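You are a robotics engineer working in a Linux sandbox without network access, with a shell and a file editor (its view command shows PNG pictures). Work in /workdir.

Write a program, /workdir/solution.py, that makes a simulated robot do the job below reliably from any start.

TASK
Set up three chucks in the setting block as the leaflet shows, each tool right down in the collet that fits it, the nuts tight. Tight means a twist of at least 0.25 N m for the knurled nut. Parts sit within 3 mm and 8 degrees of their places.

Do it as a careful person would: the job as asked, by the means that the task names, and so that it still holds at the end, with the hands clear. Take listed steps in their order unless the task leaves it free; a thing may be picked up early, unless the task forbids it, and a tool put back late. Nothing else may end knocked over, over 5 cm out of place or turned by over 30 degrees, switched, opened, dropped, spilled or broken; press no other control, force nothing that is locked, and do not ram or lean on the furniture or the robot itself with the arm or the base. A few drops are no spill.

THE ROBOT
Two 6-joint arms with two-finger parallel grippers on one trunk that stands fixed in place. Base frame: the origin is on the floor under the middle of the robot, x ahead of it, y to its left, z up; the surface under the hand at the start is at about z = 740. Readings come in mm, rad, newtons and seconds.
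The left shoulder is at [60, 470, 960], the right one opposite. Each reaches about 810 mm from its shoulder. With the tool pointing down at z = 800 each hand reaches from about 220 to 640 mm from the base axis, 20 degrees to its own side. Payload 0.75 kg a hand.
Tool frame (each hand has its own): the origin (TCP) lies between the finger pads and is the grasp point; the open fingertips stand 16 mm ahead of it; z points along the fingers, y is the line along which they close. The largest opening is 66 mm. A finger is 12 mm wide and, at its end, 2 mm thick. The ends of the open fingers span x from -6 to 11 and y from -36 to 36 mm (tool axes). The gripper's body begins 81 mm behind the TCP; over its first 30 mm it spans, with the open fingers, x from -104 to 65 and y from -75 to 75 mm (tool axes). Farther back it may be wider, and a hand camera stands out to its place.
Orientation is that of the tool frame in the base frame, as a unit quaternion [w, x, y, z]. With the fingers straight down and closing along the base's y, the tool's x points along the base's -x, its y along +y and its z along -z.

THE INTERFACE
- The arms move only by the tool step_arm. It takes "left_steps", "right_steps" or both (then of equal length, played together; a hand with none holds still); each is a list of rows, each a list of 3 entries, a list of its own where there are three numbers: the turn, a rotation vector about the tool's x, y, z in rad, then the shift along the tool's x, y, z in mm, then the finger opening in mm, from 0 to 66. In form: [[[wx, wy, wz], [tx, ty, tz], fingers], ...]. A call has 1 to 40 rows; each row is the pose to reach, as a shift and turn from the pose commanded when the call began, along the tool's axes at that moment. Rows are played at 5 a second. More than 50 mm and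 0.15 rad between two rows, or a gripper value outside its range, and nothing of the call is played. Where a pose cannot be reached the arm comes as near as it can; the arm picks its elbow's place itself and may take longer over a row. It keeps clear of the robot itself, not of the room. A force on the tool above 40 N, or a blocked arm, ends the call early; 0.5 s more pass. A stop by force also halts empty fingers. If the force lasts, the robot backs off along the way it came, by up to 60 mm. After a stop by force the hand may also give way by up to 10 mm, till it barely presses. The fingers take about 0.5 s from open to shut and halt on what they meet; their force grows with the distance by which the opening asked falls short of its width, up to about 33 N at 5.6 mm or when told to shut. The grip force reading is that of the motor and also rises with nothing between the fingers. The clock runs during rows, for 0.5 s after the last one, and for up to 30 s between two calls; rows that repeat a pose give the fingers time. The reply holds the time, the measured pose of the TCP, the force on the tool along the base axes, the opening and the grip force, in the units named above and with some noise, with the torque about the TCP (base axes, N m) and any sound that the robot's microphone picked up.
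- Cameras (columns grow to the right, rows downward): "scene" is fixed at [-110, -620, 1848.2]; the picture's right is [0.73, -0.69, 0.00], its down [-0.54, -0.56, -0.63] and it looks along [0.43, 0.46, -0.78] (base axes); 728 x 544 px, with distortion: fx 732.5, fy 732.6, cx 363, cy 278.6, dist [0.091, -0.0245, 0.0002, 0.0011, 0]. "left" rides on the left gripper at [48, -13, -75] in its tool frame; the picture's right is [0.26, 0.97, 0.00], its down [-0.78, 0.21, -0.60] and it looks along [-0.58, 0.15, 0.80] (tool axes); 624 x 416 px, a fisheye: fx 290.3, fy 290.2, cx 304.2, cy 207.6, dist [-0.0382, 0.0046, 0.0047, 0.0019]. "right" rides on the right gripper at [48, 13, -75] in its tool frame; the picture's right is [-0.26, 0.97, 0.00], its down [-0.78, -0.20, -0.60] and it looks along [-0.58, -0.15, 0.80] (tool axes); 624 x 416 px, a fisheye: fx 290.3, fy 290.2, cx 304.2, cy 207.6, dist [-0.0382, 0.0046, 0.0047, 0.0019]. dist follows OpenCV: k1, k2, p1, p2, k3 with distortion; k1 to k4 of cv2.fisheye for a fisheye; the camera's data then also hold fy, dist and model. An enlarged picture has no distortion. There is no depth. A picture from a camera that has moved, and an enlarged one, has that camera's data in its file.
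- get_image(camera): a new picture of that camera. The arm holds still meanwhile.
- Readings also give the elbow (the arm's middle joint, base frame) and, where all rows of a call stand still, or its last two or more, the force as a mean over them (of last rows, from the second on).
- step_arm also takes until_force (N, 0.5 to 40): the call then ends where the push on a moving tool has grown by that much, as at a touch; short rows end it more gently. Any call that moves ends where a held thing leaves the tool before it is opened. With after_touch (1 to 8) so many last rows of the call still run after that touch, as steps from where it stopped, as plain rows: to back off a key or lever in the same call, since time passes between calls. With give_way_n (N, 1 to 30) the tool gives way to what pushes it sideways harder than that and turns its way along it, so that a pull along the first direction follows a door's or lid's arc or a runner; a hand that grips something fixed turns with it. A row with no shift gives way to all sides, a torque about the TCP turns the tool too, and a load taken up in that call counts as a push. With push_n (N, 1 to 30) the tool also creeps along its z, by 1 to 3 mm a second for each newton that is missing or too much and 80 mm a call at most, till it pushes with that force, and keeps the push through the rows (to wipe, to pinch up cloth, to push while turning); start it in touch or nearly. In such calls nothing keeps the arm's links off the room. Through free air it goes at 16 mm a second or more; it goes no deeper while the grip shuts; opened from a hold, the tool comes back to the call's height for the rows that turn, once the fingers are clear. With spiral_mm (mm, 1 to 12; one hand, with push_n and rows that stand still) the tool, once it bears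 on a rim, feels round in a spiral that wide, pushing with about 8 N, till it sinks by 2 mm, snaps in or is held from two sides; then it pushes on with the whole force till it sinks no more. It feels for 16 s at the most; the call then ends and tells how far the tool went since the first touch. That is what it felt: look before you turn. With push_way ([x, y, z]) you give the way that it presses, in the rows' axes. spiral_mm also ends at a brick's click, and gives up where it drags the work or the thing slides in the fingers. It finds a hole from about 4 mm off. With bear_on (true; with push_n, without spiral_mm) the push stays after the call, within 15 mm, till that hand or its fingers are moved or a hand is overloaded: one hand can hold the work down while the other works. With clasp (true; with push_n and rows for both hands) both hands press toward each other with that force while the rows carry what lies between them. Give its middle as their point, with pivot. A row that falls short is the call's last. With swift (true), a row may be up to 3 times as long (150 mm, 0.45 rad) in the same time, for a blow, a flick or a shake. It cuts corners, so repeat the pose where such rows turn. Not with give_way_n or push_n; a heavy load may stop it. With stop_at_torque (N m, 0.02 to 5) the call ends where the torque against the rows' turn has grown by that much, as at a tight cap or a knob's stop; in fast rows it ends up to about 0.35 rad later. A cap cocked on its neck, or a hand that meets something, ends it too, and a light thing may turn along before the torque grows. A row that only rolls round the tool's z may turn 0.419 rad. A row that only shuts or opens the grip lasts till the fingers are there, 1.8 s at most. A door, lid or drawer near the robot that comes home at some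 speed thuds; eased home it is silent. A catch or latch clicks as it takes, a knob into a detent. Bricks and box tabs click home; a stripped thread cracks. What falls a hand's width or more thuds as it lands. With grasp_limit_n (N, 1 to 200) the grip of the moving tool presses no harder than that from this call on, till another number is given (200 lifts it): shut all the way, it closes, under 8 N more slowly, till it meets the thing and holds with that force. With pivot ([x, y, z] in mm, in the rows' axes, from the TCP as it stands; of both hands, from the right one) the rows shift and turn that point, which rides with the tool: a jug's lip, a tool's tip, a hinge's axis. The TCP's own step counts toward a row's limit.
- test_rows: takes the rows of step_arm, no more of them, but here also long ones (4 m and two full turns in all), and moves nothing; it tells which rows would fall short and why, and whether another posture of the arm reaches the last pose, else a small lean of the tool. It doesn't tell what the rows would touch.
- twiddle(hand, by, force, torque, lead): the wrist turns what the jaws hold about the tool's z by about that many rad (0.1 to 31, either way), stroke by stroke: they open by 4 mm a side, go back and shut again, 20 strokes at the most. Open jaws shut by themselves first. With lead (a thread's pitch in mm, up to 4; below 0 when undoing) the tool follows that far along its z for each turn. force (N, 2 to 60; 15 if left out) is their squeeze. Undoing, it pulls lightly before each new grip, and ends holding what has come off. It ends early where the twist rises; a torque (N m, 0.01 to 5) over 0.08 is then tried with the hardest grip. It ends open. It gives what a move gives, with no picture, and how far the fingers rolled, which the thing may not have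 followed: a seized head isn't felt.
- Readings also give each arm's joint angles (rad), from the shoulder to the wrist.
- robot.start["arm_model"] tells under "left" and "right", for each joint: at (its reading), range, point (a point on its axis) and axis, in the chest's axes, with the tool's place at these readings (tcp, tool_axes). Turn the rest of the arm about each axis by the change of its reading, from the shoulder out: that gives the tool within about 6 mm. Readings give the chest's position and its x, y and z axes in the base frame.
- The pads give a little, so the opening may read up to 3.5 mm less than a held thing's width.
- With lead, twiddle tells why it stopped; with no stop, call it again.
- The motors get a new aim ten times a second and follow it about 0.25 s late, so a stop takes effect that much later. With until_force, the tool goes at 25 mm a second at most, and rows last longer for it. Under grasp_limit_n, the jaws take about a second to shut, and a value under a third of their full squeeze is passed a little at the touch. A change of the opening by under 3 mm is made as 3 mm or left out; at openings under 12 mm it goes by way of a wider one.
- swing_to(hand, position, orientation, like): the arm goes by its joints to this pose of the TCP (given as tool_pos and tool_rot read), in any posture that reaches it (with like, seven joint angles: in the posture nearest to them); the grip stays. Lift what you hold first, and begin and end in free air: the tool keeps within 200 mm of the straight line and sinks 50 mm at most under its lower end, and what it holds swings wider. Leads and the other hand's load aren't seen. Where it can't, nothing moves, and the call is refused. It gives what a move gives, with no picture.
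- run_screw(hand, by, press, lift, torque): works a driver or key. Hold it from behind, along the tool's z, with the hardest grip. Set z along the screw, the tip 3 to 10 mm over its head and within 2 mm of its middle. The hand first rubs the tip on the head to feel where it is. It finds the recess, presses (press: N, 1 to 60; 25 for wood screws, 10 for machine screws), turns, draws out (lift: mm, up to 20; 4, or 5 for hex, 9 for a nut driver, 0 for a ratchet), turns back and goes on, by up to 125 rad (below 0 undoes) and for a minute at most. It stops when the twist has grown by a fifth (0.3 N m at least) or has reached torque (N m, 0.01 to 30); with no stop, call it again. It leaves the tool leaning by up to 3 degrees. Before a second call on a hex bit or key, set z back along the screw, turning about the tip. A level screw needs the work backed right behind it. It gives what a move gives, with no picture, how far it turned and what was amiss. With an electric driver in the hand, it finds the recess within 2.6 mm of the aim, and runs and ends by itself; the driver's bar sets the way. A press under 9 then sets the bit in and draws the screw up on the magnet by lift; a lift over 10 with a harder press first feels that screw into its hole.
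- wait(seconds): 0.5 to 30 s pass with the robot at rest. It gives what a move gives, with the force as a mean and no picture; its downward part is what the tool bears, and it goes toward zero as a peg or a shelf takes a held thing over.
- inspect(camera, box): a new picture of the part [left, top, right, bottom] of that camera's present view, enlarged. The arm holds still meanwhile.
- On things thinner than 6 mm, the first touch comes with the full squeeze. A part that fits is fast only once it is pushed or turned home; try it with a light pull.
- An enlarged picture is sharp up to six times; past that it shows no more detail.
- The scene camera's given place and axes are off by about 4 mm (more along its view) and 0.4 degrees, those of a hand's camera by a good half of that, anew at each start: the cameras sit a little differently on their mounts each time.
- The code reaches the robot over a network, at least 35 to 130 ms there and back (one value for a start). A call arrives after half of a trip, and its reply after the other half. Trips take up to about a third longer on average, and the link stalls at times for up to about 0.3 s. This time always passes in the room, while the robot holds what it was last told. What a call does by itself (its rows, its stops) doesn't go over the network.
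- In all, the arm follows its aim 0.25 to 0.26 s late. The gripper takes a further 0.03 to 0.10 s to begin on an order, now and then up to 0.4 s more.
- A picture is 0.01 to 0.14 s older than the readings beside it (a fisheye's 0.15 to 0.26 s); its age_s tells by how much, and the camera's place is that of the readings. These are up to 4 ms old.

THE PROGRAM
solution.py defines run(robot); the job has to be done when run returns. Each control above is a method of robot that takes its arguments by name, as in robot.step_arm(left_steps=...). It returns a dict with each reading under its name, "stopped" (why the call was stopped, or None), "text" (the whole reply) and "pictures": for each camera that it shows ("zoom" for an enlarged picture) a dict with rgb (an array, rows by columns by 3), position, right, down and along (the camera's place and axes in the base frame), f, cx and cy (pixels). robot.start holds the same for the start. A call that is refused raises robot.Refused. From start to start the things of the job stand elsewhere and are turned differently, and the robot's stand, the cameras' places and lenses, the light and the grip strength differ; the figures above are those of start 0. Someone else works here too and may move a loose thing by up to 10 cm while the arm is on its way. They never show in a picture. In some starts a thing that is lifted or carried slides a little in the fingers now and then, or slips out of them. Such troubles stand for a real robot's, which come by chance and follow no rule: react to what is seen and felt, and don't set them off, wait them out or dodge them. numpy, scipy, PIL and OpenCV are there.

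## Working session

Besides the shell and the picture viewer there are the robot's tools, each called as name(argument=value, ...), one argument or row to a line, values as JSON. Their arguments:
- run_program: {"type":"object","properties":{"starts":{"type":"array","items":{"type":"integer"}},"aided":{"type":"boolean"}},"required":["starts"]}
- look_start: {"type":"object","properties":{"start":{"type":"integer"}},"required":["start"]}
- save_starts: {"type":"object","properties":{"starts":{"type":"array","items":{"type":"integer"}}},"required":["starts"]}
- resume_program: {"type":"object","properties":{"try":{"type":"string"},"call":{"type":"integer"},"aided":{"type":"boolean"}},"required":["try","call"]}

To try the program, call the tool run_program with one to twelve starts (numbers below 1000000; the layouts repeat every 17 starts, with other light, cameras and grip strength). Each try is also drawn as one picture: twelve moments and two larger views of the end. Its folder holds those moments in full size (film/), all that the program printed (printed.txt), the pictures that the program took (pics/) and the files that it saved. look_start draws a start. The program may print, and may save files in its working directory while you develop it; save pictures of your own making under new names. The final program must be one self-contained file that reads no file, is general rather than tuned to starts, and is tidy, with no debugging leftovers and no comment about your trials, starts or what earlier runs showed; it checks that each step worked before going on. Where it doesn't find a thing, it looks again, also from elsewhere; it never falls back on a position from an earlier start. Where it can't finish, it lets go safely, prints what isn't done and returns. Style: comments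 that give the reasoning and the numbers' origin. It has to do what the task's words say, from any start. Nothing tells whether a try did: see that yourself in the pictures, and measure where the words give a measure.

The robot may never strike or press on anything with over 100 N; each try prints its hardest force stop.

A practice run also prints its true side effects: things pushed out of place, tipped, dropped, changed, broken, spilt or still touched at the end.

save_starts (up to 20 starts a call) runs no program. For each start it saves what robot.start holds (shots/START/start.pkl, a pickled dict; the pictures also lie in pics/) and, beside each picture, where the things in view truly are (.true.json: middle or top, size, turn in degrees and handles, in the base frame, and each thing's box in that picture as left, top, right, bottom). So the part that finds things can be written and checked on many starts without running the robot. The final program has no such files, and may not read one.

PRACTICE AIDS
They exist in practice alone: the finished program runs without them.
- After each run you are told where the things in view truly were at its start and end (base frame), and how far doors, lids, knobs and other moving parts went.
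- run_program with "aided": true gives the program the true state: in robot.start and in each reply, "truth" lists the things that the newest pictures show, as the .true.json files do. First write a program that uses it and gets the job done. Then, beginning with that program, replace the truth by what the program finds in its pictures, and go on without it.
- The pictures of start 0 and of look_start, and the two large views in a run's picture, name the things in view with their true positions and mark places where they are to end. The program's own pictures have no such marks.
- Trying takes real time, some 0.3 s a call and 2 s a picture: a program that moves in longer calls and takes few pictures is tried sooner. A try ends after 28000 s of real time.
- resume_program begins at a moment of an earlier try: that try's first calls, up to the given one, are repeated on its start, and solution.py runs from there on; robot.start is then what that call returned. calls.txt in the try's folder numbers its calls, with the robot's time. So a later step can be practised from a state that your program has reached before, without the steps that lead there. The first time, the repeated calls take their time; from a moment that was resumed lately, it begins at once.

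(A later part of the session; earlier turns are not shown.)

run_program(
  starts=[157,146,150,108,158,145,141,114,143,135],
)

```text
start 157: the program ran to its end; ended at 2555 s after 1272 calls; force stops 0; side effects: none; picture: runs/047_start157/film.png
truly, at the start (base frame, mm): chuck body middle [499.0, 304.0, 773.0], turned -114.0 degrees; small collet middle [339.0, 172.0, 760.0], turned -15.0 degrees; edge finder middle [453.0, -229.0, 790.0], turned -60.0 degrees; chuck body middle [386.0, 87.0, 773.0], turned 53.0 degrees; medium collet middle [425.0, 249.0, 760.0], turned -2.0 degrees; reamer middle [405.0, -256.0, 794.0], turned -60.0 degrees; chuck body middle [388.0, -18.0, 773.0], turned 83.0 degrees; large collet middle [281.0, 78.0, 760.0], turned 83.0 degrees; test bar middle [501.0, -201.0, 788.0], turned -60.0 degrees; knurled nut middle [278.0, -15.0, 752.0], turned -94.0 degrees; knurled nut middle [375.0, -112.0, 752.0], turned -66.0 degrees; knurled nut middle [302.0, -230.0, 752.0], turned -94.0 degrees; chuck block middle [475.0, 182.0, 755.0], turned -90.0 degrees; locking pin middle [350.0, 366.0, 764.0], turned -90.0 degrees; pin rest middle [350.0, 355.0, 752.0], turned -90.0 degrees; letter h type middle [363.0, 481.0, 767.0], turned -90.0 degrees
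truly, at the end (base frame, mm): chuck body middle [490.0, 66.0, 783.0], turned -90.0 degrees; small collet middle [490.0, 65.0, 810.0], turned -157.0 degrees; edge finder middle [490.0, 65.0, 834.0], turned -115.0 degrees; chuck body middle [490.0, -85.0, 783.0], turned 91.0 degrees; medium collet middle [490.0, -10.0, 810.0], turned -90.0 degrees; reamer middle [489.0, -9.0, 838.0], turned 173.0 degrees; chuck body middle [490.0, -9.0, 783.0], turned 89.0 degrees; large collet middle [489.0, -85.0, 810.0], turned 23.0 degrees; test bar middle [489.0, -86.0, 832.0], turned -1.0 degrees; knurled nut middle [490.0, 66.0, 819.0], turned -14.0 degrees; knurled nut middle [490.0, -9.0, 819.0], turned -88.0 degrees; knurled nut middle [490.0, -85.0, 819.0], turned 178.0 degrees; bush plate middle [300.0, -445.0, 759.0], turned -90.0 degrees; locator screw middle [408.0, -375.0, 767.0], turned -90.0 degrees; screw block middle [408.0, -375.0, 754.0], turned -90.0 degrees; tool block middle [452.0, -229.0, 757.0], turned -60.0 degrees
T2: the chuck body is not where it was
T2: no grasp brings the chuck body to the block
T2: no grasp brings the chuck body to the block
T2: no grasp brings the chuck body to the block
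T2: no grasp brings the chuck body to the block
T2: the chuck body slipped out of the fingers
T2: no hand can take the chuck body where it is
T3: no hand can take the chuck body where it is
All three chucks are set up and tight.

start 146: the program ran to its end; ended at 1544 s after 822 calls; force stops 0; side effects: none; picture: runs/047_start146/film.png
truly, at the start (base frame, mm): chuck body middle [307.0, -179.0, 773.0], turned 116.0 degrees; small collet middle [325.0, -111.0, 760.0], turned 130.0 degrees; edge finder middle [532.0, -352.0, 790.0], turned -80.0 degrees; chuck body middle [446.0, -31.0, 773.0], turned 175.0 degrees; medium collet middle [427.0, 100.0, 760.0], turned -159.0 degrees; reamer middle [478.0, -362.0, 794.0], turned -80.0 degrees; chuck body middle [588.0, 139.0, 773.0], turned 113.0 degrees; large collet middle [441.0, -85.0, 760.0], turned -172.0 degrees; test bar middle [586.0, -343.0, 788.0], turned -80.0 degrees; knurled nut middle [436.0, -156.0, 752.0], turned -116.0 degrees; knurled nut middle [441.0, -256.0, 752.0], turned -25.0 degrees; knurled nut middle [341.0, -284.0, 752.0], turned -91.0 degrees; locking pin middle [400.0, 216.0, 764.0], turned -90.0 degrees; pin rest middle [400.0, 205.0, 752.0], turned -90.0 degrees; chuck block middle [525.0, 32.0, 755.0], turned -90.0 degrees; letter t type middle [367.0, 331.0, 767.0], turned -90.0 degrees
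truly, at the end (base frame, mm): chuck body middle [540.0, -235.0, 783.0], turned 88.0 degrees; small collet middle [540.0, -85.0, 810.0], turned 43.0 degrees; edge finder middle [540.0, -85.0, 834.0], turned -122.0 degrees; chuck body middle [540.0, -160.0, 783.0], turned 89.0 degrees; medium collet middle [540.0, -160.0, 810.0], turned -157.0 degrees; reamer middle [540.0, -160.0, 838.0], turned -132.0 degrees; chuck body middle [540.0, -85.0, 783.0], turned -92.0 degrees; large collet middle [540.0, -234.0, 810.0], turned 36.0 degrees; test bar middle [540.0, -234.0, 832.0], turned -105.0 degrees; knurled nut middle [540.0, -85.0, 819.0], turned 172.0 degrees; knurled nut middle [540.0, -160.0, 819.0], turned -115.0 degrees; knurled nut middle [540.0, -235.0, 819.0], turned -80.0 degrees; letter t type middle [367.0, 331.0, 767.0], turned -90.0 degrees
All three chucks are set up and tight.

start 150: the program ran to its end; ended at 1765 s after 905 calls; force stops 0; side effects: none; picture: runs/047_start150/film.png
truly, at the start (base frame, mm): chuck body middle [399.0, -151.0, 773.0], turned -22.0 degrees; small collet middle [325.0, 38.0, 760.0], turned 98.0 degrees; edge finder middle [517.0, -300.0, 790.0], turned -77.0 degrees; chuck body middle [574.0, -121.0, 773.0], turned 156.0 degrees; medium collet middle [271.0, -34.0, 760.0], turned 104.0 degrees; reamer middle [463.0, -312.0, 794.0], turned -77.0 degrees; chuck body middle [571.0, 13.0, 773.0], turned 10.0 degrees; large collet middle [385.0, 8.0, 760.0], turned 157.0 degrees; test bar middle [571.0, -288.0, 788.0], turned -77.0 degrees; knurled nut middle [312.0, -104.0, 752.0], turned 9.0 degrees; knurled nut middle [277.0, -226.0, 752.0], turned -86.0 degrees; knurled nut middle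 [275.0, -340.0, 752.0], turned 151.0 degrees; tool block middle [517.0, -300.0, 757.0], turned -77.0 degrees; locator screw middle [408.0, -475.0, 767.0], turned -90.0 degrees; screw block middle [408.0, -475.0, 754.0], turned -90.0 degrees; locking pin middle [350.0, 266.0, 764.0], turned -90.0 degrees
truly, at the end (base frame, mm): chuck body middle [490.0, -110.0, 783.0], turned -90.0 degrees; small collet middle [490.0, -35.0, 810.0], turned 40.0 degrees; edge finder middle [490.0, -35.0, 834.0], turned -123.0 degrees; chuck body middle [490.0, -35.0, 783.0], turned 89.0 degrees; medium collet middle [489.0, -111.0, 810.0], turned -51.0 degrees; reamer middle [489.0, -111.0, 838.0], turned 139.0 degrees; chuck body middle [490.0, -185.0, 783.0], turned 86.0 degrees; large collet middle [490.0, -185.0, 810.0], turned 153.0 degrees; test bar middle [490.0, -185.0, 832.0], turned -120.0 degrees; knurled nut middle [490.0, -35.0, 819.0], turned -3.0 degrees; knurled nut middle [490.0, -185.0, 819.0], turned 134.0 degrees; knurled nut middle [490.0, -110.0, 819.0], turned 58.0 degrees; locking pin middle [350.0, 266.0, 764.0], turned -90.0 degrees; letter t type middle [317.0, 381.0, 767.0], turned -90.0 degrees
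T1: the chuck body is not seen in the fingers
the chuck body does not go in
the chuck body does not go in
All three chucks are set up and tight.

start 108: the program ran to its end; ended at 916 s after 348 calls; force stops 0; side effects: none; picture: runs/047_start108/film.png
truly, at the start (base frame, mm): chuck body middle [392.0, 222.0, 773.0], turned -91.0 degrees; small collet middle [315.0, -17.0, 760.0], turned -91.0 degrees; edge finder middle [532.0, -220.0, 790.0], turned -92.0 degrees; chuck body middle [620.0, -104.0, 773.0], turned -65.0 degrees; medium collet middle [329.0, 128.0, 760.0], turned 47.0 degrees; reamer middle [477.0, -218.0, 794.0], turned -92.0 degrees; chuck body middle [631.0, 70.0, 760.0], turned 26.0 degrees; large collet middle [486.0, 62.0, 760.0], turned -178.0 degrees; test bar middle [587.0, -222.0, 788.0], turned -92.0 degrees; knurled nut middle [383.0, -84.0, 752.0], turned 25.0 degrees; knurled nut middle [360.0, -210.0, 752.0], turned 176.0 degrees; knurled nut middle [360.0, -304.0, 752.0], turned -7.0 degrees; yellow hex key middle [355.0, -835.0, 800.0], turned -90.0 degrees; star knob middle [350.0, -728.0, 751.0], turned -90.0 degrees; star knob middle [350.0, -650.0, 751.0], turned -90.0 degrees; spacer sleeve middle [425.0, -695.0, 761.0], turned -90.0 degrees
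truly, at the end (base frame, mm): chuck body middle [540.0, 15.0, 783.0], turned -91.0 degrees; small collet middle [315.0, -17.0, 760.0], turned -91.0 degrees; edge finder middle [532.0, -220.0, 790.0], turned -92.0 degrees; chuck body middle [540.0, -60.0, 783.0], turned -90.0 degrees; medium collet middle [329.0, 128.0, 760.0], turned 47.0 degrees; reamer middle [477.0, -218.0, 794.0], turned -92.0 degrees; chuck body middle [643.0, 41.0, 760.0], turned 114.0 degrees; large collet middle [486.0, 62.0, 760.0], turned -178.0 degrees; test bar middle [587.0, -222.0, 788.0], turned -92.0 degrees; knurled nut middle [383.0, -84.0, 752.0], turned 25.0 degrees; knurled nut middle [360.0, -210.0, 752.0], turned 176.0 degrees; knurled nut middle [360.0, -304.0, 752.0], turned -7.0 degrees
T2: the chuck body slipped out of the fingers
T2: no hand can take the chuck body where it is
T3: no hand can take the chuck body where it is
T3: no hand can take the chuck body where it is
T3: no hand can take the chuck body where it is
T3: no hand can take the chuck body where it is
Giving up: there is no room for a hand at the chuck body
Not done - T1: small collet, edge finder, knurled nut, tightening; T2: medium collet, reamer, knurled nut, tightening; T3: chuck body, large collet, test bar, knurled nut, tightening

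start 158: the program ran to its end; ended at 1197 s after 680 calls; force stops 0; side effects: none; picture: runs/047_start158/film.png
truly, at the start (base frame, mm): chuck body middle [277.0, 97.0, 773.0], turned -63.0 degrees; small collet middle [276.0, -66.0, 760.0], turned 134.0 degrees; edge finder middle [494.0, -422.0, 790.0], turned -102.0 degrees; chuck body middle [395.0, -194.0, 773.0], turned 124.0 degrees; medium collet middle [408.0, 84.0, 760.0], turned 156.0 degrees; reamer middle [440.0, -410.0, 794.0], turned -102.0 degrees; chuck body middle [533.0, 27.0, 773.0], turned -44.0 degrees; large collet middle [379.0, -119.0, 760.0], turned 117.0 degrees; test bar middle [547.0, -434.0, 788.0], turned -102.0 degrees; knurled nut middle [283.0, -148.0, 752.0], turned -172.0 degrees; knurled nut middle [337.0, -283.0, 752.0], turned -146.0 degrees; knurled nut middle [293.0, -418.0, 752.0], turned -111.0 degrees; tool block middle [494.0, -422.0, 757.0], turned -102.0 degrees; locking pin middle [350.0, 166.0, 764.0], turned -90.0 degrees; locator screw middle [408.0, -575.0, 767.0], turned -90.0 degrees; screw block middle [408.0, -575.0, 754.0], turned -90.0 degrees
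truly, at the end (base frame, mm): chuck body middle [490.0, -135.0, 783.0], turned -92.0 degrees; small collet middle [490.0, -135.0, 810.0], turned -51.0 degrees; edge finder middle [490.0, -134.0, 834.0], turned -9.0 degrees; chuck body middle [490.0, -285.0, 783.0], turned 91.0 degrees; medium collet middle [491.0, -210.0, 810.0], turned 154.0 degrees; reamer middle [491.0, -210.0, 838.0], turned -35.0 degrees; chuck body middle [490.0, -210.0, 783.0], turned -91.0 degrees; large collet middle [490.0, -285.0, 810.0], turned 119.0 degrees; test bar middle [489.0, -285.0, 832.0], turned 179.0 degrees; knurled nut middle [490.0, -135.0, 819.0], turned 64.0 degrees; knurled nut middle [490.0, -210.0, 819.0], turned -17.0 degrees; knurled nut middle [490.0, -285.0, 819.0], turned -127.0 degrees; letter t type middle [317.0, 281.0, 767.0], turned -90.0 degrees; letter x type middle [317.0, 327.0, 767.0], turned -90.0 degrees; locking pin middle [350.0, 166.0, 764.0], turned -90.0 degrees; letter h type middle [363.0, 281.0, 767.0], turned -90.0 degrees
All three chucks are set up and tight.

start 145: the program ran to its end; ended at 1447 s after 830 calls; force stops 0; side effects: none; picture: runs/047_start145/film.png
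truly, at the start (base frame, mm): chuck body middle [619.0, -102.0, 773.0], turned -42.0 degrees; small collet middle [315.0, -22.0, 760.0], turned 74.0 degrees; edge finder middle [559.0, -365.0, 790.0], turned -67.0 degrees; chuck body middle [416.0, -204.0, 773.0], turned -122.0 degrees; medium collet middle [347.0, 64.0, 760.0], turned -51.0 degrees; reamer middle [508.0, -386.0, 794.0], turned -67.0 degrees; chuck body middle [452.0, 102.0, 773.0], turned 172.0 degrees; large collet middle [414.0, -114.0, 760.0], turned -110.0 degrees; test bar middle [609.0, -344.0, 788.0], turned -67.0 degrees; knurled nut middle [336.0, -142.0, 752.0], turned 132.0 degrees; knurled nut middle [399.0, -348.0, 752.0], turned 108.0 degrees; knurled nut middle [324.0, -398.0, 752.0], turned -87.0 degrees; locking pin middle [400.0, 216.0, 764.0], turned -90.0 degrees; chuck block middle [503.0, 55.0, 755.0], turned -96.0 degrees; pin rest middle [400.0, 205.0, 752.0], turned -90.0 degrees; letter t type middle [367.0, 331.0, 767.0], turned -90.0 degrees
truly, at the end (base frame, mm): chuck body middle [540.0, -85.0, 783.0], turned -93.0 degrees; small collet middle [540.0, -86.0, 810.0], turned -15.0 degrees; edge finder middle [540.0, -86.0, 834.0], turned 27.0 degrees; chuck body middle [540.0, -160.0, 783.0], turned -90.0 degrees; medium collet middle [541.0, -160.0, 810.0], turned -51.0 degrees; reamer middle [541.0, -160.0, 838.0], turned -142.0 degrees; chuck body middle [540.0, -235.0, 783.0], turned 88.0 degrees; large collet middle [540.0, -235.0, 810.0], turned -119.0 degrees; test bar middle [541.0, -235.0, 832.0], turned -75.0 degrees; knurled nut middle [540.0, -85.0, 819.0], turned 120.0 degrees; knurled nut middle [540.0, -160.0, 819.0], turned 50.0 degrees; knurled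 nut middle [540.0, -235.0, 819.0], turned -11.0 degrees
T1: the right arm refused: row 1 steps farther than a row can; nothing moved
the right arm can go no farther
the right arm can go no farther
All three chucks are set up and tight.

start 141: the program ran to its end; ended at 1233 s after 697 calls; force stops 0; side effects: none; picture: runs/047_start141/film.png
truly, at the start (base frame, mm): chuck body middle [277.0, 97.0, 773.0], turned -63.0 degrees; small collet middle [276.0, -66.0, 760.0], turned 134.0 degrees; edge finder middle [494.0, -422.0, 790.0], turned -102.0 degrees; chuck body middle [395.0, -194.0, 773.0], turned 124.0 degrees; medium collet middle [408.0, 84.0, 760.0], turned 156.0 degrees; reamer middle [440.0, -410.0, 794.0], turned -102.0 degrees; chuck body middle [533.0, 27.0, 773.0], turned -44.0 degrees; large collet middle [379.0, -119.0, 760.0], turned 117.0 degrees; test bar middle [547.0, -434.0, 788.0], turned -102.0 degrees; knurled nut middle [283.0, -148.0, 752.0], turned -172.0 degrees; knurled nut middle [337.0, -283.0, 752.0], turned -146.0 degrees; knurled nut middle [293.0, -418.0, 752.0], turned -111.0 degrees; locking pin middle [350.0, 166.0, 764.0], turned -90.0 degrees; pin rest middle [350.0, 155.0, 752.0], turned -90.0 degrees; chuck block middle [481.0, -26.0, 755.0], turned -81.0 degrees; letter h type middle [363.0, 281.0, 767.0], turned -90.0 degrees
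truly, at the end (base frame, mm): chuck body middle [490.0, -135.0, 783.0], turned -93.0 degrees; small collet middle [490.0, -135.0, 810.0], turned -33.0 degrees; edge finder middle [490.0, -134.0, 834.0], turned -176.0 degrees; chuck body middle [490.0, -285.0, 783.0], turned 91.0 degrees; medium collet middle [490.0, -209.0, 810.0], turned 151.0 degrees; reamer middle [490.0, -209.0, 838.0], turned -105.0 degrees; chuck body middle [490.0, -210.0, 783.0], turned -92.0 degrees; large collet middle [489.0, -285.0, 810.0], turned 120.0 degrees; test bar middle [489.0, -285.0, 832.0], turned -115.0 degrees; knurled nut middle [490.0, -135.0, 819.0], turned 35.0 degrees; knurled nut middle [490.0, -210.0, 819.0], turned -11.0 degrees; knurled nut middle [490.0, -285.0, 819.0], turned -125.0 degrees; letter t type middle [317.0, 281.0, 767.0], turned -90.0 degrees; letter x type middle [317.0, 327.0, 767.0], turned -90.0 degrees; type block middle [340.0, 350.0, 748.0], turned -90.0 degrees; letter h type middle [363.0, 281.0, 767.0], turned -90.0 degrees
All three chucks are set up and tight.

start 114: the program ran to its end; ended at 1339 s after 717 calls; force stops 0; side effects: none; picture: runs/047_start114/film.png
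truly, at the start (base frame, mm): chuck body middle [587.0, 28.0, 773.0], turned 111.0 degrees; small collet middle [419.0, 4.0, 760.0], turned -167.0 degrees; edge finder middle [533.0, -259.0, 790.0], turned -89.0 degrees; chuck body middle [340.0, 45.0, 773.0], turned 98.0 degrees; medium collet middle [423.0, 145.0, 760.0], turned -85.0 degrees; reamer middle [478.0, -261.0, 794.0], turned -89.0 degrees; chuck body middle [514.0, 211.0, 773.0], turned -89.0 degrees; large collet middle [312.0, -179.0, 760.0], turned 22.0 degrees; test bar middle [588.0, -258.0, 788.0], turned -89.0 degrees; knurled nut middle [387.0, -96.0, 752.0], turned 153.0 degrees; knurled nut middle [338.0, -263.0, 752.0], turned -115.0 degrees; knurled nut middle [381.0, -362.0, 752.0], turned -11.0 degrees; tool block middle [533.0, -259.0, 757.0], turned -89.0 degrees; locking pin middle [400.0, 266.0, 764.0], turned -90.0 degrees; pin rest middle [400.0, 255.0, 752.0], turned -90.0 degrees; letter t type middle [367.0, 381.0, 767.0], turned -90.0 degrees
truly, at the end (base frame, mm): chuck body middle [540.0, -185.0, 783.0], turned 90.0 degrees; small collet middle [540.0, -35.0, 810.0], turned 150.0 degrees; edge finder middle [540.0, -35.0, 834.0], turned -118.0 degrees; chuck body middle [540.0, -110.0, 783.0], turned 89.0 degrees; medium collet middle [539.0, -110.0, 810.0], turned -72.0 degrees; reamer middle [539.0, -110.0, 838.0], turned 178.0 degrees; chuck body middle [540.0, -35.0, 783.0], turned -88.0 degrees; large collet middle [539.0, -185.0, 810.0], turned 62.0 degrees; test bar middle [539.0, -185.0, 832.0], turned -122.0 degrees; knurled nut middle [540.0, -35.0, 819.0], turned 132.0 degrees; knurled nut middle [540.0, -110.0, 819.0], turned 143.0 degrees; knurled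 nut middle [540.0, -185.0, 819.0], turned -127.0 degrees
All three chucks are set up and tight.

start 143: the program ran to its end; ended at 1372 s after 732 calls; force stops 0; side effects: none; picture: runs/047_start143/film.png
truly, at the start (base frame, mm): chuck body middle [448.0, -21.0, 773.0], turned 3.0 degrees; small collet middle [326.0, 134.0, 760.0], turned -164.0 degrees; edge finder middle [535.0, -253.0, 790.0], turned -113.0 degrees; chuck body middle [482.0, 219.0, 773.0], turned 121.0 degrees; medium collet middle [316.0, 206.0, 760.0], turned 160.0 degrees; reamer middle [484.0, -231.0, 794.0], turned -113.0 degrees; chuck body middle [629.0, 179.0, 773.0], turned -19.0 degrees; large collet middle [365.0, -8.0, 760.0], turned -128.0 degrees; test bar middle [585.0, -275.0, 788.0], turned -113.0 degrees; knurled nut middle [374.0, -109.0, 752.0], turned 2.0 degrees; knurled nut middle [322.0, -179.0, 752.0], turned -179.0 degrees; knurled nut middle [398.0, -233.0, 752.0], turned -72.0 degrees; locking pin middle [400.0, 316.0, 764.0], turned -90.0 degrees; pin rest middle [400.0, 305.0, 752.0], turned -90.0 degrees; chuck block middle [525.0, 132.0, 755.0], turned -90.0 degrees; letter t type middle [367.0, 431.0, 767.0], turned -90.0 degrees
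truly, at the end (base frame, mm): chuck body middle [540.0, -135.0, 783.0], turned -90.0 degrees; small collet middle [540.0, 16.0, 810.0], turned 83.0 degrees; edge finder middle [540.0, 16.0, 834.0], turned -149.0 degrees; chuck body middle [540.0, 16.0, 783.0], turned 89.0 degrees; medium collet middle [540.0, -60.0, 810.0], turned 29.0 degrees; reamer middle [540.0, -60.0, 838.0], turned -61.0 degrees; chuck body middle [540.0, -60.0, 783.0], turned -92.0 degrees; large collet middle [540.0, -135.0, 810.0], turned -127.0 degrees; test bar middle [540.0, -135.0, 832.0], turned -170.0 degrees; knurled nut middle [540.0, 16.0, 819.0], turned 2.0 degrees; knurled nut middle [540.0, -60.0, 819.0], turned 65.0 degrees; knurled nut middle [540.0, -135.0, 819.0], turned 155.0 degrees
All three chucks are set up and tight.

start 135: the program ran to its end; ended at 1419 s after 756 calls; force stops 0; side effects: none; picture: runs/047_start135/film.png
truly, at the start (base frame, mm): chuck body middle [603.0, 155.0, 773.0], turned 132.0 degrees; small collet middle [527.0, -112.0, 760.0], turned -76.0 degrees; edge finder middle [626.0, -324.0, 790.0], turned -89.0 degrees; chuck body middle [460.0, -104.0, 773.0], turned -85.0 degrees; medium collet middle [494.0, -11.0, 760.0], turned 45.0 degrees; reamer middle [571.0, -324.0, 794.0], turned -89.0 degrees; chuck body middle [460.0, 151.0, 773.0], turned 51.0 degrees; large collet middle [410.0, 14.0, 760.0], turned 3.0 degrees; test bar middle [681.0, -323.0, 788.0], turned -89.0 degrees; knurled nut middle [364.0, -60.0, 752.0], turned 140.0 degrees; knurled nut middle [388.0, -175.0, 752.0], turned -23.0 degrees; knurled nut middle [501.0, -249.0, 752.0], turned 126.0 degrees; locking pin middle [450.0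, 266.0, 764.0], turned -90.0 degrees; pin rest middle [450.0, 255.0, 752.0], turned -90.0 degrees; letter t type middle [417.0, 381.0, 767.0], turned -90.0 degrees; chuck block middle [575.0, 82.0, 755.0], turned -90.0 degrees
truly, at the end (base frame, mm): chuck body middle [590.0, -35.0, 783.0], turned 87.0 degrees; small collet middle [591.0, -35.0, 810.0], turned -29.0 degrees; edge finder middle [590.0, -35.0, 834.0], turned -125.0 degrees; chuck body middle [590.0, -185.0, 783.0], turned -90.0 degrees; medium collet middle [590.0, -110.0, 810.0], turned 33.0 degrees; reamer middle [590.0, -110.0, 838.0], turned -156.0 degrees; chuck body middle [590.0, -110.0, 783.0], turned 88.0 degrees; large collet middle [590.0, -185.0, 810.0], turned -21.0 degrees; test bar middle [591.0, -185.0, 832.0], turned -94.0 degrees; knurled nut middle [590.0, -35.0, 819.0], turned 118.0 degrees; knurled nut middle [590.0, -110.0, 819.0], turned -48.0 degrees; knurled nut middle [590.0, -185.0, 819.0], turned 74.0 degrees
All three chucks are set up and tight.
```

```bash
cd /workdir && grep -v "lower\|reach\|align" runs/047_start157/out.txt | sed -n '/not where it was/,$p' | cut -c1-175 | head -62
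```

```text
[130 325] PRINT T2: the chuck body is not where it was
[138 332] patch [483. 187. 765.] 0.20571457
[146 358] pin chuck body [495.35 215.6  804.92] 8 79 337
[146 358] patch [509. 227. 765.] 0.047616497
[155 412] pin chuck body [548.15 219.09 791.86] 104 97 348
[164 465] pin chuck body [350.3   72.44 759.98] 90 292 371
[164 465] bores []
[164 465] survey [('chuck bo', 350.0, 72.0, 'lying')]
[164 465] grasp chuck body [350.3   72.44 759.98] left cost 8.2 tilt 65 46 0.0
[166 502] locate chuck body [-1.19 -1.57  0.92] 80 115
[166 502] yaw1 -75 0.396
[166 502] yaw -75 0.396 0.339
[166 502] grasp chuck body [349.19  70.79 760.63] left cost 8.2 tilt 115 46 0.0
[170 509] locate chuck body [0.06 0.41 0.07] 94 107
[170 509] yaw1 6 0.289
[170 509] yaw 0 0.674 0.453
[172 512] locate chuck body [-0.11 -0.12  0.26] 90 96
[172 512] yaw1 0 0.300
[172 512] yaw 0 0.974 0.589
[173 514] gap 41.5 30.1
[174 514] in hand chuck body True [ 0.1 -0.3  0.   0.   0.1 -0. ] 35/96 [-0.1 -1.2  0.3  0.1 -0.1  0.4] 87/96 [-0.1 -1.2  0.3  0.1 -0.1  0.4] 87/96
[176 517] in hand chuck body False [ 0.  -0.   0.1  0.  -0.1  0.2] 82/95 [ 0.  -0.   0.1  0.  -0.1  0.2] 82/95 [ 0.  -0.   0.1  0.  -0.1  0.2] 82/95
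[176 517] turn cost inf
[176 517] relay 15.288344776680454 [505.86 297.47 751.8 ] 151.8729754231566 74.0
[180 535] in hand chuck body False [ 0.   0.  -0.3  0.   0.1  0.1] 90/95 [ 0.   0.  -0.3  0.   0.1  0.1] 90/95 [ 0.   0.  -0.3  0.   0.1  0.1] 90/95
[194 551] grasp chuck body [489.54 268.86 760.89] left cost 8.2 tilt 100 46 0.0
[196 554] locate chuck body [-0.06 -0.52 -0.85] 89 104
[196 554] yaw1 0 0.409
[196 554] yaw 0 1.384 0.774
[198 557] locate chuck body [ 0.16 -0.45 -0.33] 94 100
[198 557] yaw1 3 0.308
[198 557] yaw 0 1.689 0.928
[199 560] gap 41.2 30.0
[200 560] in hand chuck body True [-0.1 -0.4  0.  -0.2  0.1  0. ] 33/100 [-0.3 -1.8 -0.8  0.4 -0.1  0.2] 88/96 [-0.3 -1.8 -0.8  0.4 -0.1  0.2] 88/96
[202 562] in hand chuck body False [ 0.1 -0.   0.   0.  -0.1 -0. ] 81/95 [ 0.6 -0.   0.2  0.1 -0.6  0.3] 85/95 [ 0.6 -0.   0.2  0.1 -0.6  0.3] 85/95
[202 562] turn cost inf
[202 562] relay 15.194232616078384 [505.86 297.47 751.8 ] 151.87244332456464 74.0
[215 583] grasp chuck body [491.15 270.46 760.89] left cost 8.2 tilt 100 46 0.0
[217 586] locate chuck body [ 0.58 -0.55 -0.94] 89 104
[217 586] yaw1 0 0.395
[217 586] yaw 0 2.085 1.201
[219 589] locate chuck body [ 0.12 -0.41 -0.49] 92 98
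[219 589] yaw1 3 0.315
[219 589] yaw 0 2.381 1.360
[220 591] gap 41.5 30.2
[221 591] in hand chuck body True [-0.1 -0.7 -0.8 -0.1 -0.2 -0. ] 81/96 [-0.2 -0.7 -0.8 -0.1 -0.1 -0. ] 85/97 [-0.2 -0.7 -0.8 -0.1 -0.1 -0. ] 85/97
[223 593] in hand chuck body False [ 0.  -0.   0.   0.  -0.   0.1] 86/96 [-0.1 -0.1 -0.  -0.   0.   0.2] 89/97 [-0.1 -0.1 -0.  -0.   0.   0.2] 89/97
[223 593] turn cost inf
[223 593] relay 15.194545161484324 [505.86 297.47 751.8 ] 151.651991948688 74.0
[234 612] grasp chuck body [489.75 270.12 760.89] left cost 8.2 tilt 100 46 0.0
[236 615] locate chuck body [-0.21 -1.02 -1.14] 91 105
[236 615] yaw1 0 0.398
[236 615] yaw 0 2.779 1.661
[238 618] locate chuck body [ 0.07  0.16 -0.03] 92 99
[238 618] yaw1 3 0.323
[238 618] yaw 0 3.083 1.902
[239 620] gap 41.5 29.8
[240 620] in hand chuck body True [-0.  -0.5 -0.   0.1  0.1  0. ] 46/98 [ 0.1 -0.9 -0.7 -0.  -0.1  0.2] 86/96 [ 0.1 -0.9 -0.7 -0.  -0.1  0.2] 86/96
[242 622] in hand chuck body False [ 0.1 -0.   0.   0.  -0.1  0.2] 80/95 [ 0.  -0.  -0.   0.  -0.   0.1] 84/96 [ 0.  -0.  -0.   0.  -0.   0.1] 84/96
[242 622] turn cost inf
[242 622] relay 15.194733125230051 [505.86 297.47 751.8 ] 151.81051800675286 74.0
[253 641] PRINT T2: no grasp brings the chuck body to the block
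```

```bash
cd /workdir && grep -n -B22 -A12 "refused" runs/047_start145/out.txt | cut -c1-200
```

```text
37-[85 202]   lower [ 1.36  1.4  30.93  0.52 -0.09 -0.13] 4.5 [-0.5, 0.5, 10.6]
38-[86 203]   lower [ 1.29  1.29 30.89  0.36 -0.09 -0.09] 6.0 [-0.9, 0.9, 11.6]
39-[88 205] in hand chuck body False [ 0.1  0.  -0.1 -0.  -0.1  0.2] 85/103 [ 0.1  0.  -0.1 -0.  -0.1  0.2] 85/103 [ 0.1  0.  -0.1 -0.  -0.1  0.2] 85/103
40-[88 205] align [-0.33  0.52  0.06  0.02  0.01 -0.02] 22 29
41-[88 205]   lower [ 0.33 -1.2  41.74  0.19 -0.21 -2.35] 0.0 [3.8, 2.1, -6.1]
42-[89 207]   lower [-1.03  1.25 39.09  0.03  0.2  -0.2 ] 0 [-3.1, -1.1, -2.0]
43-[90 208]   lower [-0.62  0.97 36.93 -0.    0.12  0.14] 0 [-4.1, -1.1, -1.3]
44-[91 209]   lower [ 0.26  0.59 34.22  0.18  0.06  0.12] 0 [-0.4, 0.4, -1.8]
45-[92 210]   lower [-0.04  0.64 31.49  0.28  0.19  0.05] 0 [-0.5, 0.3, -0.3]
46-[93 211]   lower [ 1.09  0.45 30.91  0.38 -0.03 -0.04] 0 [-1.5, -1.5, 1.9]
47-[94 212]   lower [ 1.32  1.02 30.6   0.34 -0.41  0.09] 1.5 [-1.3, -2.0, 4.4]
48-[95 213]   lower [ 1.26  1.05 30.53  0.24 -0.2  -0.12] 3.0 [0.3, -0.4, 8.3]
49-[96 214]   lower [ 1.47  1.23 30.52  0.22 -0.72  0.37] 4.5 [-0.3, 0.1, 10.1]
50-[97 215]   lower [ 1.56  1.15 30.42  0.05 -0.55  0.14] 6.0 [0.1, -0.1, 12.0]
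51-[98 216]   lower [ 1.26  1.24 30.63  0.26 -0.2  -0.11] 2 [0.8, -0.8, 5.3]
52-[99 217]   lower [ 1.32  1.22 30.54  0.22 -0.29 -0.01] 3.5 [1.5, 0.5, 7.6]
53-[100 218]   lower [ 1.43  1.32 30.5   0.09 -0.69  0.39] 5.0 [-0.9, -0.4, 10.1]
54-[102 220] in hand chuck body False [-0.6 -0.   0.1 -0.   0.7  0.3] 82/103 [-0.6 -0.   0.2 -0.   0.6  0.3] 82/103 [-0.6 -0.   0.1 -0.   0.7  0.3] 82/103
55-[102 220] yaw1 72 0.332
56-[102 220] yaw 72 0.332 0.277
57-[102 220] align [-0.44  0.12 -0.07  0.01  0.01 -0.02] 21 28
58-[102 220]   lower [-1.59  1.25 40.73 -0.32  0.14 75.08] 0.0 [4.3, 3.0, -4.8]
59:[103 220] PRINT T1: the right arm refused: row 1 steps farther than a row can; nothing moved
60-[106 231] PRINT the right arm can go no farther
61-[107 232] PRINT the right arm can go no farther
62-[108 233] aside 49 0.0 0.2412502809318246 [ 349.11 -270.5   740.39]
63-[113 245] in hand chuck body False [-0.6 -0.1 -0.6 -0.1  0.3 -0.1] 103/109 [-0.6 -0.1 -0.6 -0.1  0.3 -0.1] 103/109 [-0.6 -0.1 -0.6 -0.1  0.3 -0.1] 103/109
64-[114 248]   lower [-0.72  0.82 78.34  0.25  0.34 -0.13] 0.0 [0.5, -0.3, -1.2]
65-[115 249]   lower [-0.98  0.49 74.75  0.21  0.27 -0.05] 0 [0.0, -0.2, -1.5]
66-[116 250]   lower [-0.48  0.6  71.42  0.23  0.34 -0.26] 0 [-0.3, -1.3, -1.4]
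67-[117 251]   lower [-0.69  0.68 67.99  0.26  0.26 -0.2 ] 0 [-0.3, -0.2, -1.5]
68-[118 252]   lower [-1.14  0.79 64.98  0.27  0.26 -0.24] 0 [0.9, -0.7, -1.7]
69-[119 253]   lower [-0.29  0.31 61.33  0.07  0.14  0.05] 0 [-1.9, -0.2, -1.7]
70-[120 254]   lower [-0.68  0.74 57.64  0.25  0.14  0.01] 0 [-0.3, 0.5, -1.4]
71-[121 255]   lower [-1.23  0.84 54.01  0.29  0.22  0.07] 0 [1.0, 0.0, -1.7]
```

```bash
cd /workdir && grep -v "lower\|reach\|align" runs/047_start145/out.txt | cut -c1-150 | sed -n '/survey/,/refused/p' | tail -n +2| head -30; grep -v "lower\|reach\|align" runs/047_start145/out.txt | cut -c1-120 | sed -n '/aside/,$p' | head -22 | grep yaw; echo; grep -B28 -A6 "not seen in the fingers" runs/047_start150/out.txt | cut -c1-180; grep -A3 "does not go in" runs/047_start150/out.txt | cut -c1-150;  grep -B3 "does not go in" runs/047_start150/out.txt | cut -c1-150
```

```text
[52 125] grasp chuck body [448.92  97.71 773.  ] right cost 1.1 tilt 40 49 0.0
[54 162] locate chuck body [ 2.21  2.33 -3.18] 94 100
[54 162] yaw1 9 0.158
[54 162] yaw 9 0.158 0.139
[54 162] grasp chuck body [451.21 100.09 769.8 ] right cost 1.6 tilt 50 49 0.0
[57 168] locate chuck body [-0.4  -0.15  0.03] 81 85
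[57 168] yaw1 12 0.000
[59 170] locate chuck body [ 0.21 -0.19  0.16] 63 68
[59 170] yaw1 0 0.000
[60 172] gap 41.6 33.1
[61 172] in hand chuck body True [-0.2 -0.2  0.2  0.1  0.1 -0. ] 35/70 [ 1.2 -1.1  0.1  1.4  0.1  0. ] 62/68 [ 1.2 -1.1  0.1  1.4  0.1  0. ] 62/68
[63 175] in hand chuck body False [-0.3 -0.  -0.1 -0.   0.3  0.2] 80/102 [-0.3 -0.  -0.1 -0.   0.3  0.2] 80/102 [-0.3 -0.  -0.1 -0.   0.3  0.2] 80/102
[63 175] turn cost 0.5157878288923197
[66 180] in hand chuck body False [-0.3 -0.1 -0.1 -0.   0.2  0.1] 83/102 [-0.3 -0.1 -0.1 -0.   0.2  0.1] 83/102 [-0.3 -0.1 -0.1 -0.   0.2  0.1] 83/102
[68 183] in hand chuck body False [ 0.2 -0.   0.  -0.  -0.1  0.2] 83/102 [ 0.2 -0.   0.  -0.  -0.1  0.2] 84/102 [ 0.2 -0.   0.  -0.  -0.1  0.2] 84/102
[78 194] in hand chuck body False [-0.6  0.   0.1 -0.   0.6  0.1] 79/103 [-0.5 -0.2  0.1 -0.3  0.6  0.3] 84/103 [-0.5 -0.2  0.1 -0.3  0.6  0.3] 84/103
[88 205] in hand chuck body False [ 0.1  0.  -0.1 -0.  -0.1  0.2] 85/103 [ 0.1  0.  -0.1 -0.  -0.1  0.2] 85/103 [ 0.1  0.  -0.1 -0.  -0.1  0.2] 85/103
[102 220] in hand chuck body False [-0.6 -0.   0.1 -0.   0.7  0.3] 82/103 [-0.6 -0.   0.2 -0.   0.6  0.3] 82/103 [-0.6 -0.   0.1 -0.   0.7  0.3] 82/10
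[102 220] yaw1 72 0.332
[102 220] yaw 72 0.332 0.277
[103 220] PRINT T1: the right arm refused: row 1 steps farther than a row can; nothing moved
[146 286] yaw1 48 0.168
[146 286] yaw 48 0.168 0.141
[149 291] yaw1 0 0.178
[149 291] yaw 0 0.346 0.275
[151 293] yaw1 0 0.184
[151 293] yaw 0 0.531 0.407

[184 526] grasp chuck body [581.21  14.19 771.77] right cost 4.2 tilt 45 49 0.0
[188 542] locate chuck body [ 0.77 -0.22  0.18] 85 95
[188 542] yaw1 9 0.117
[188 542] yaw 0 0.219 0.163
[190 544] locate chuck body [0.14 0.08 0.16] 94 103
[190 544] yaw1 0 0.220
[190 544] yaw 0 0.439 0.251
[191 546]   reach [ 0.72 -0.84  0.33]
[192 548] gap 41.3 33.1
[193 548] in hand chuck body True [ 0.3  0.6  0.3  0.  -0.1  0.4] 56/103 [ 0.8  0.5  0.7 -0.3 -0.  -0. ] 89/103 [ 0.8  0.5  0.7 -0.3 -0.  -0. ] 89/103
[195 550] in hand chuck body False [ 0.1 -0.1  0.  -0.  -0.1  0.3] 90/103 [ 0.1 -0.1  0.  -0.  -0.1  0.3] 90/103 [ 0.1 -0.1  0.  -0.  -0.1  0.3] 90/103
[195 550] turn cost 0.7392670441741342
[199 559] in hand chuck body False [-0.5  0.  -0.2 -0.   0.2 -0.4] 86/103 [-0.5  0.  -0.2 -0.   0.2 -0.4] 87/103 [-0.5  0.  -0.2 -0.   0.2 -0.4] 87/103
[201 562] in hand chuck body False [-0.1  0.  -0.  -0.   0.1 -0.1] 91/102 [-0.1  0.  -0.  -0.   0.1 -0.1] 91/102 [-0.1  0.  -0.  -0.   0.1 -0.1] 91/102
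[201 562] align [-0.52  0.39  0.07  0.   -0.    0.01] 21 27
[201 562]   lower [ 1.33 -0.83 40.9  -0.02 -0.13 -0.08] 0.0 [-4.7, -3.4, -1.6]
[202 564]   lower [ 0.57  0.74 39.29  0.01 -0.08 -0.19] 0 [0.7, 0.2, -1.1]
[203 565]   lower [-0.15  0.45 37.75  0.02 -0.09 -0.1 ] 0 [1.0, 0.4, -1.6]
[204 566]   lower [ 0.01  1.99 35.3   0.36 -0.04 -0.19] 0 [-3.5, -2.1, -2.4]
[205 567]   lower [-1.11  1.51 33.04  0.21  0.18  0.23] 0 [-5.7, -2.5, -2.4]
[206 568]   lower [-0.43  0.76 29.84  0.03  0.13  0.04] 0 [0.1, 0.1, -2.2]
[207 569]   lower [-0.38  0.55 27.4   0.04  0.15 -0.02] 0 [0.2, -0.1, -1.5]
[208 570]   lower [-0.42  1.34 26.67  0.2   0.16 -0.06] 0 [-1.7, -0.2, -0.4]
[209 571]   lower [-0.44  1.55 26.64  0.33  0.05  0.04] 1.5 [-1.4, -1.1, 7.1]
[210 572]   lower [-0.51  1.58 26.73  0.37  0.13 -0.  ] 3.0 [-4.6, -2.0, 7.9]
[211 573]   lower [-0.57  1.58 26.73  0.38  0.06  0.12] 4.5 [-3.4, -1.7, 10.8]
[212 574]   lower [-0.55  1.48 26.85  0.37  0.04  0.11] 6.0 [-2.0, -1.6, 14.1]
[214 575] in hand chuck body False [ 0.5 -0.  -0.3  0.  -0.2  0. ] 18/94 [  0.1   0.  -25.4   0.   -0.3   0. ] 38/83 [ 21.4   0.   -8.2   0.1 -17.8   0. ] 40/90
[214 575] PRINT T1: the chuck body is not seen in the fingers
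[218 585] in hand chuck body False [ 0.1  0.  -0.   0.  -0.3 -0.1] 24/94 [ -0.6  -0.4 -25.4  -0.2   2.   -0. ] 44/103 [ -0.6  -0.4 -25.4  -0.2   2.   -0. ] 44/103
[219 588]   lower [ 3.46  4.15 35.69  0.55 -1.17  0.56] 0.0 [-4.3, -5.5, 3.6]
[220 588]   lower [-0.04  2.21 35.25  0.39 -0.36  0.16] 0 [6.3, 6.3, -4.9]
[221 590]   lower [ 0.14  2.48 35.46  0.41 -0.32  0.16] 0.5 [-3.8, -3.5, 0.9]
[222 591]   lower [ 0.62  2.45 35.49  0.37 -0.24  0.28] 1.0 [-5.3, -5.4, 2.1]
[223 592]   lower [ 0.56  2.24 35.6   0.41 -0.27  0.21] 1.5 [-0.9, 0.1, 5.1]
[230 599] PRINT the chuck body does not go in
[231 600]   lower [ 5.42  1.55 35.97  0.68 -1.18  0.17] 0.0 [-2.9, -3.6, 7.2]
[232 602]   lower [ 0.38  0.17 35.27  0.08  0.03  0.04] 0 [5.9, 7.0, -5.6]
[233 602]   lower [ 0.21  1.11 35.44  0.22 -0.25 -0.04] 0.5 [-2.1, -3.2, 3.4]
--
[242 612] PRINT the chuck body does not go in
[243 615] aside 49 0.0 0.1563993709511092 [ 390.27 -229.84  740.12]
[245 620] in hand chuck body False [-0.  0. -0. -0. -0.  0.] 29/94 [-3.3 -0.  -2.8  0.   0.2 -0. ] 38/96 [ 33.3  -0.  -19.8   0.  -31.8   0. ] 44/102
[246 622]   lower [-2.   -0.51 74.53 -0.23  0.67  0.08] 0.0 [-0.1, -0.1, -1.2]
[228 597]   lower [ 1.52  0.56 35.8   0.24 -0.04 -0.22] 1.0 [-5.3, -6.2, 1.9]
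[229 598]   lower [ 1.25  0.43 35.55  0.27 -0.19 -0.01] 1.5 [4.9, 6.7, -2.5]
[230 599]   lower [ 1.91  0.09 35.83  0.37 -0.29 -0.34] 2.0 [-2.9, -3.0, 5.9]
[230 599] PRINT the chuck body does not go in
--
[240 610]   lower [ 0.71  2.35 35.59  0.46 -0.22 -0.04] 1.0 [-0.8, -0.6, 0.2]
[241 611]   lower [ 1.08  2.19 35.6   0.29 -0.42  0.35] 1.5 [0.8, 3.7, 6.4]
[242 612]   lower [ 1.05  2.17 35.56  0.38 -0.39  0.13] 2.0 [-0.7, 0.3, 6.3]
[242 612] PRINT the chuck body does not go in
```

```bash
cd /workdir && ls src dev && wc -l src/*.py && cp -r src /tmp/src_ctx12a
```

```text
dev:
P.py
S.py
build.py
bundle.py
cal1.py
cal2.py
cal3.py
chk.py
ed.py
ev.sh
hooks.py
hyst.py
lay.py
lg.py
lib0.py
mont.py
mos.py
ms.py
plot.py
prof.py
sag.py
t70.py
t70b.py
t72.py
t72b.py
tcam.py
tcr.py
tfall.py
tin.py
tsur.py
util.py
vis0.py
x1.py
x10.py
x11.py
x12.py
x13.py
x14.py
x2.py
x3.py
x30.py
x31.py
x32.py
x33.py
x34.py
x4.py
x5.py
x6.py
x7.py
x8.py
x9.py
xlib.py

src:
a_base.py
b_shapes.py
c_arm.py
d_sight.py
e_survey.py
f_plan.py
g_calibrate.py
h_job.py
i_work.py
j_screw.py
   121 src/a_base.py
   310 src/b_shapes.py
   306 src/c_arm.py
   344 src/d_sight.py
   279 src/e_survey.py
   159 src/f_plan.py
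    91 src/g_calibrate.py
   354 src/h_job.py
   292 src/i_work.py
   189 src/j_screw.py
  2445 total
```

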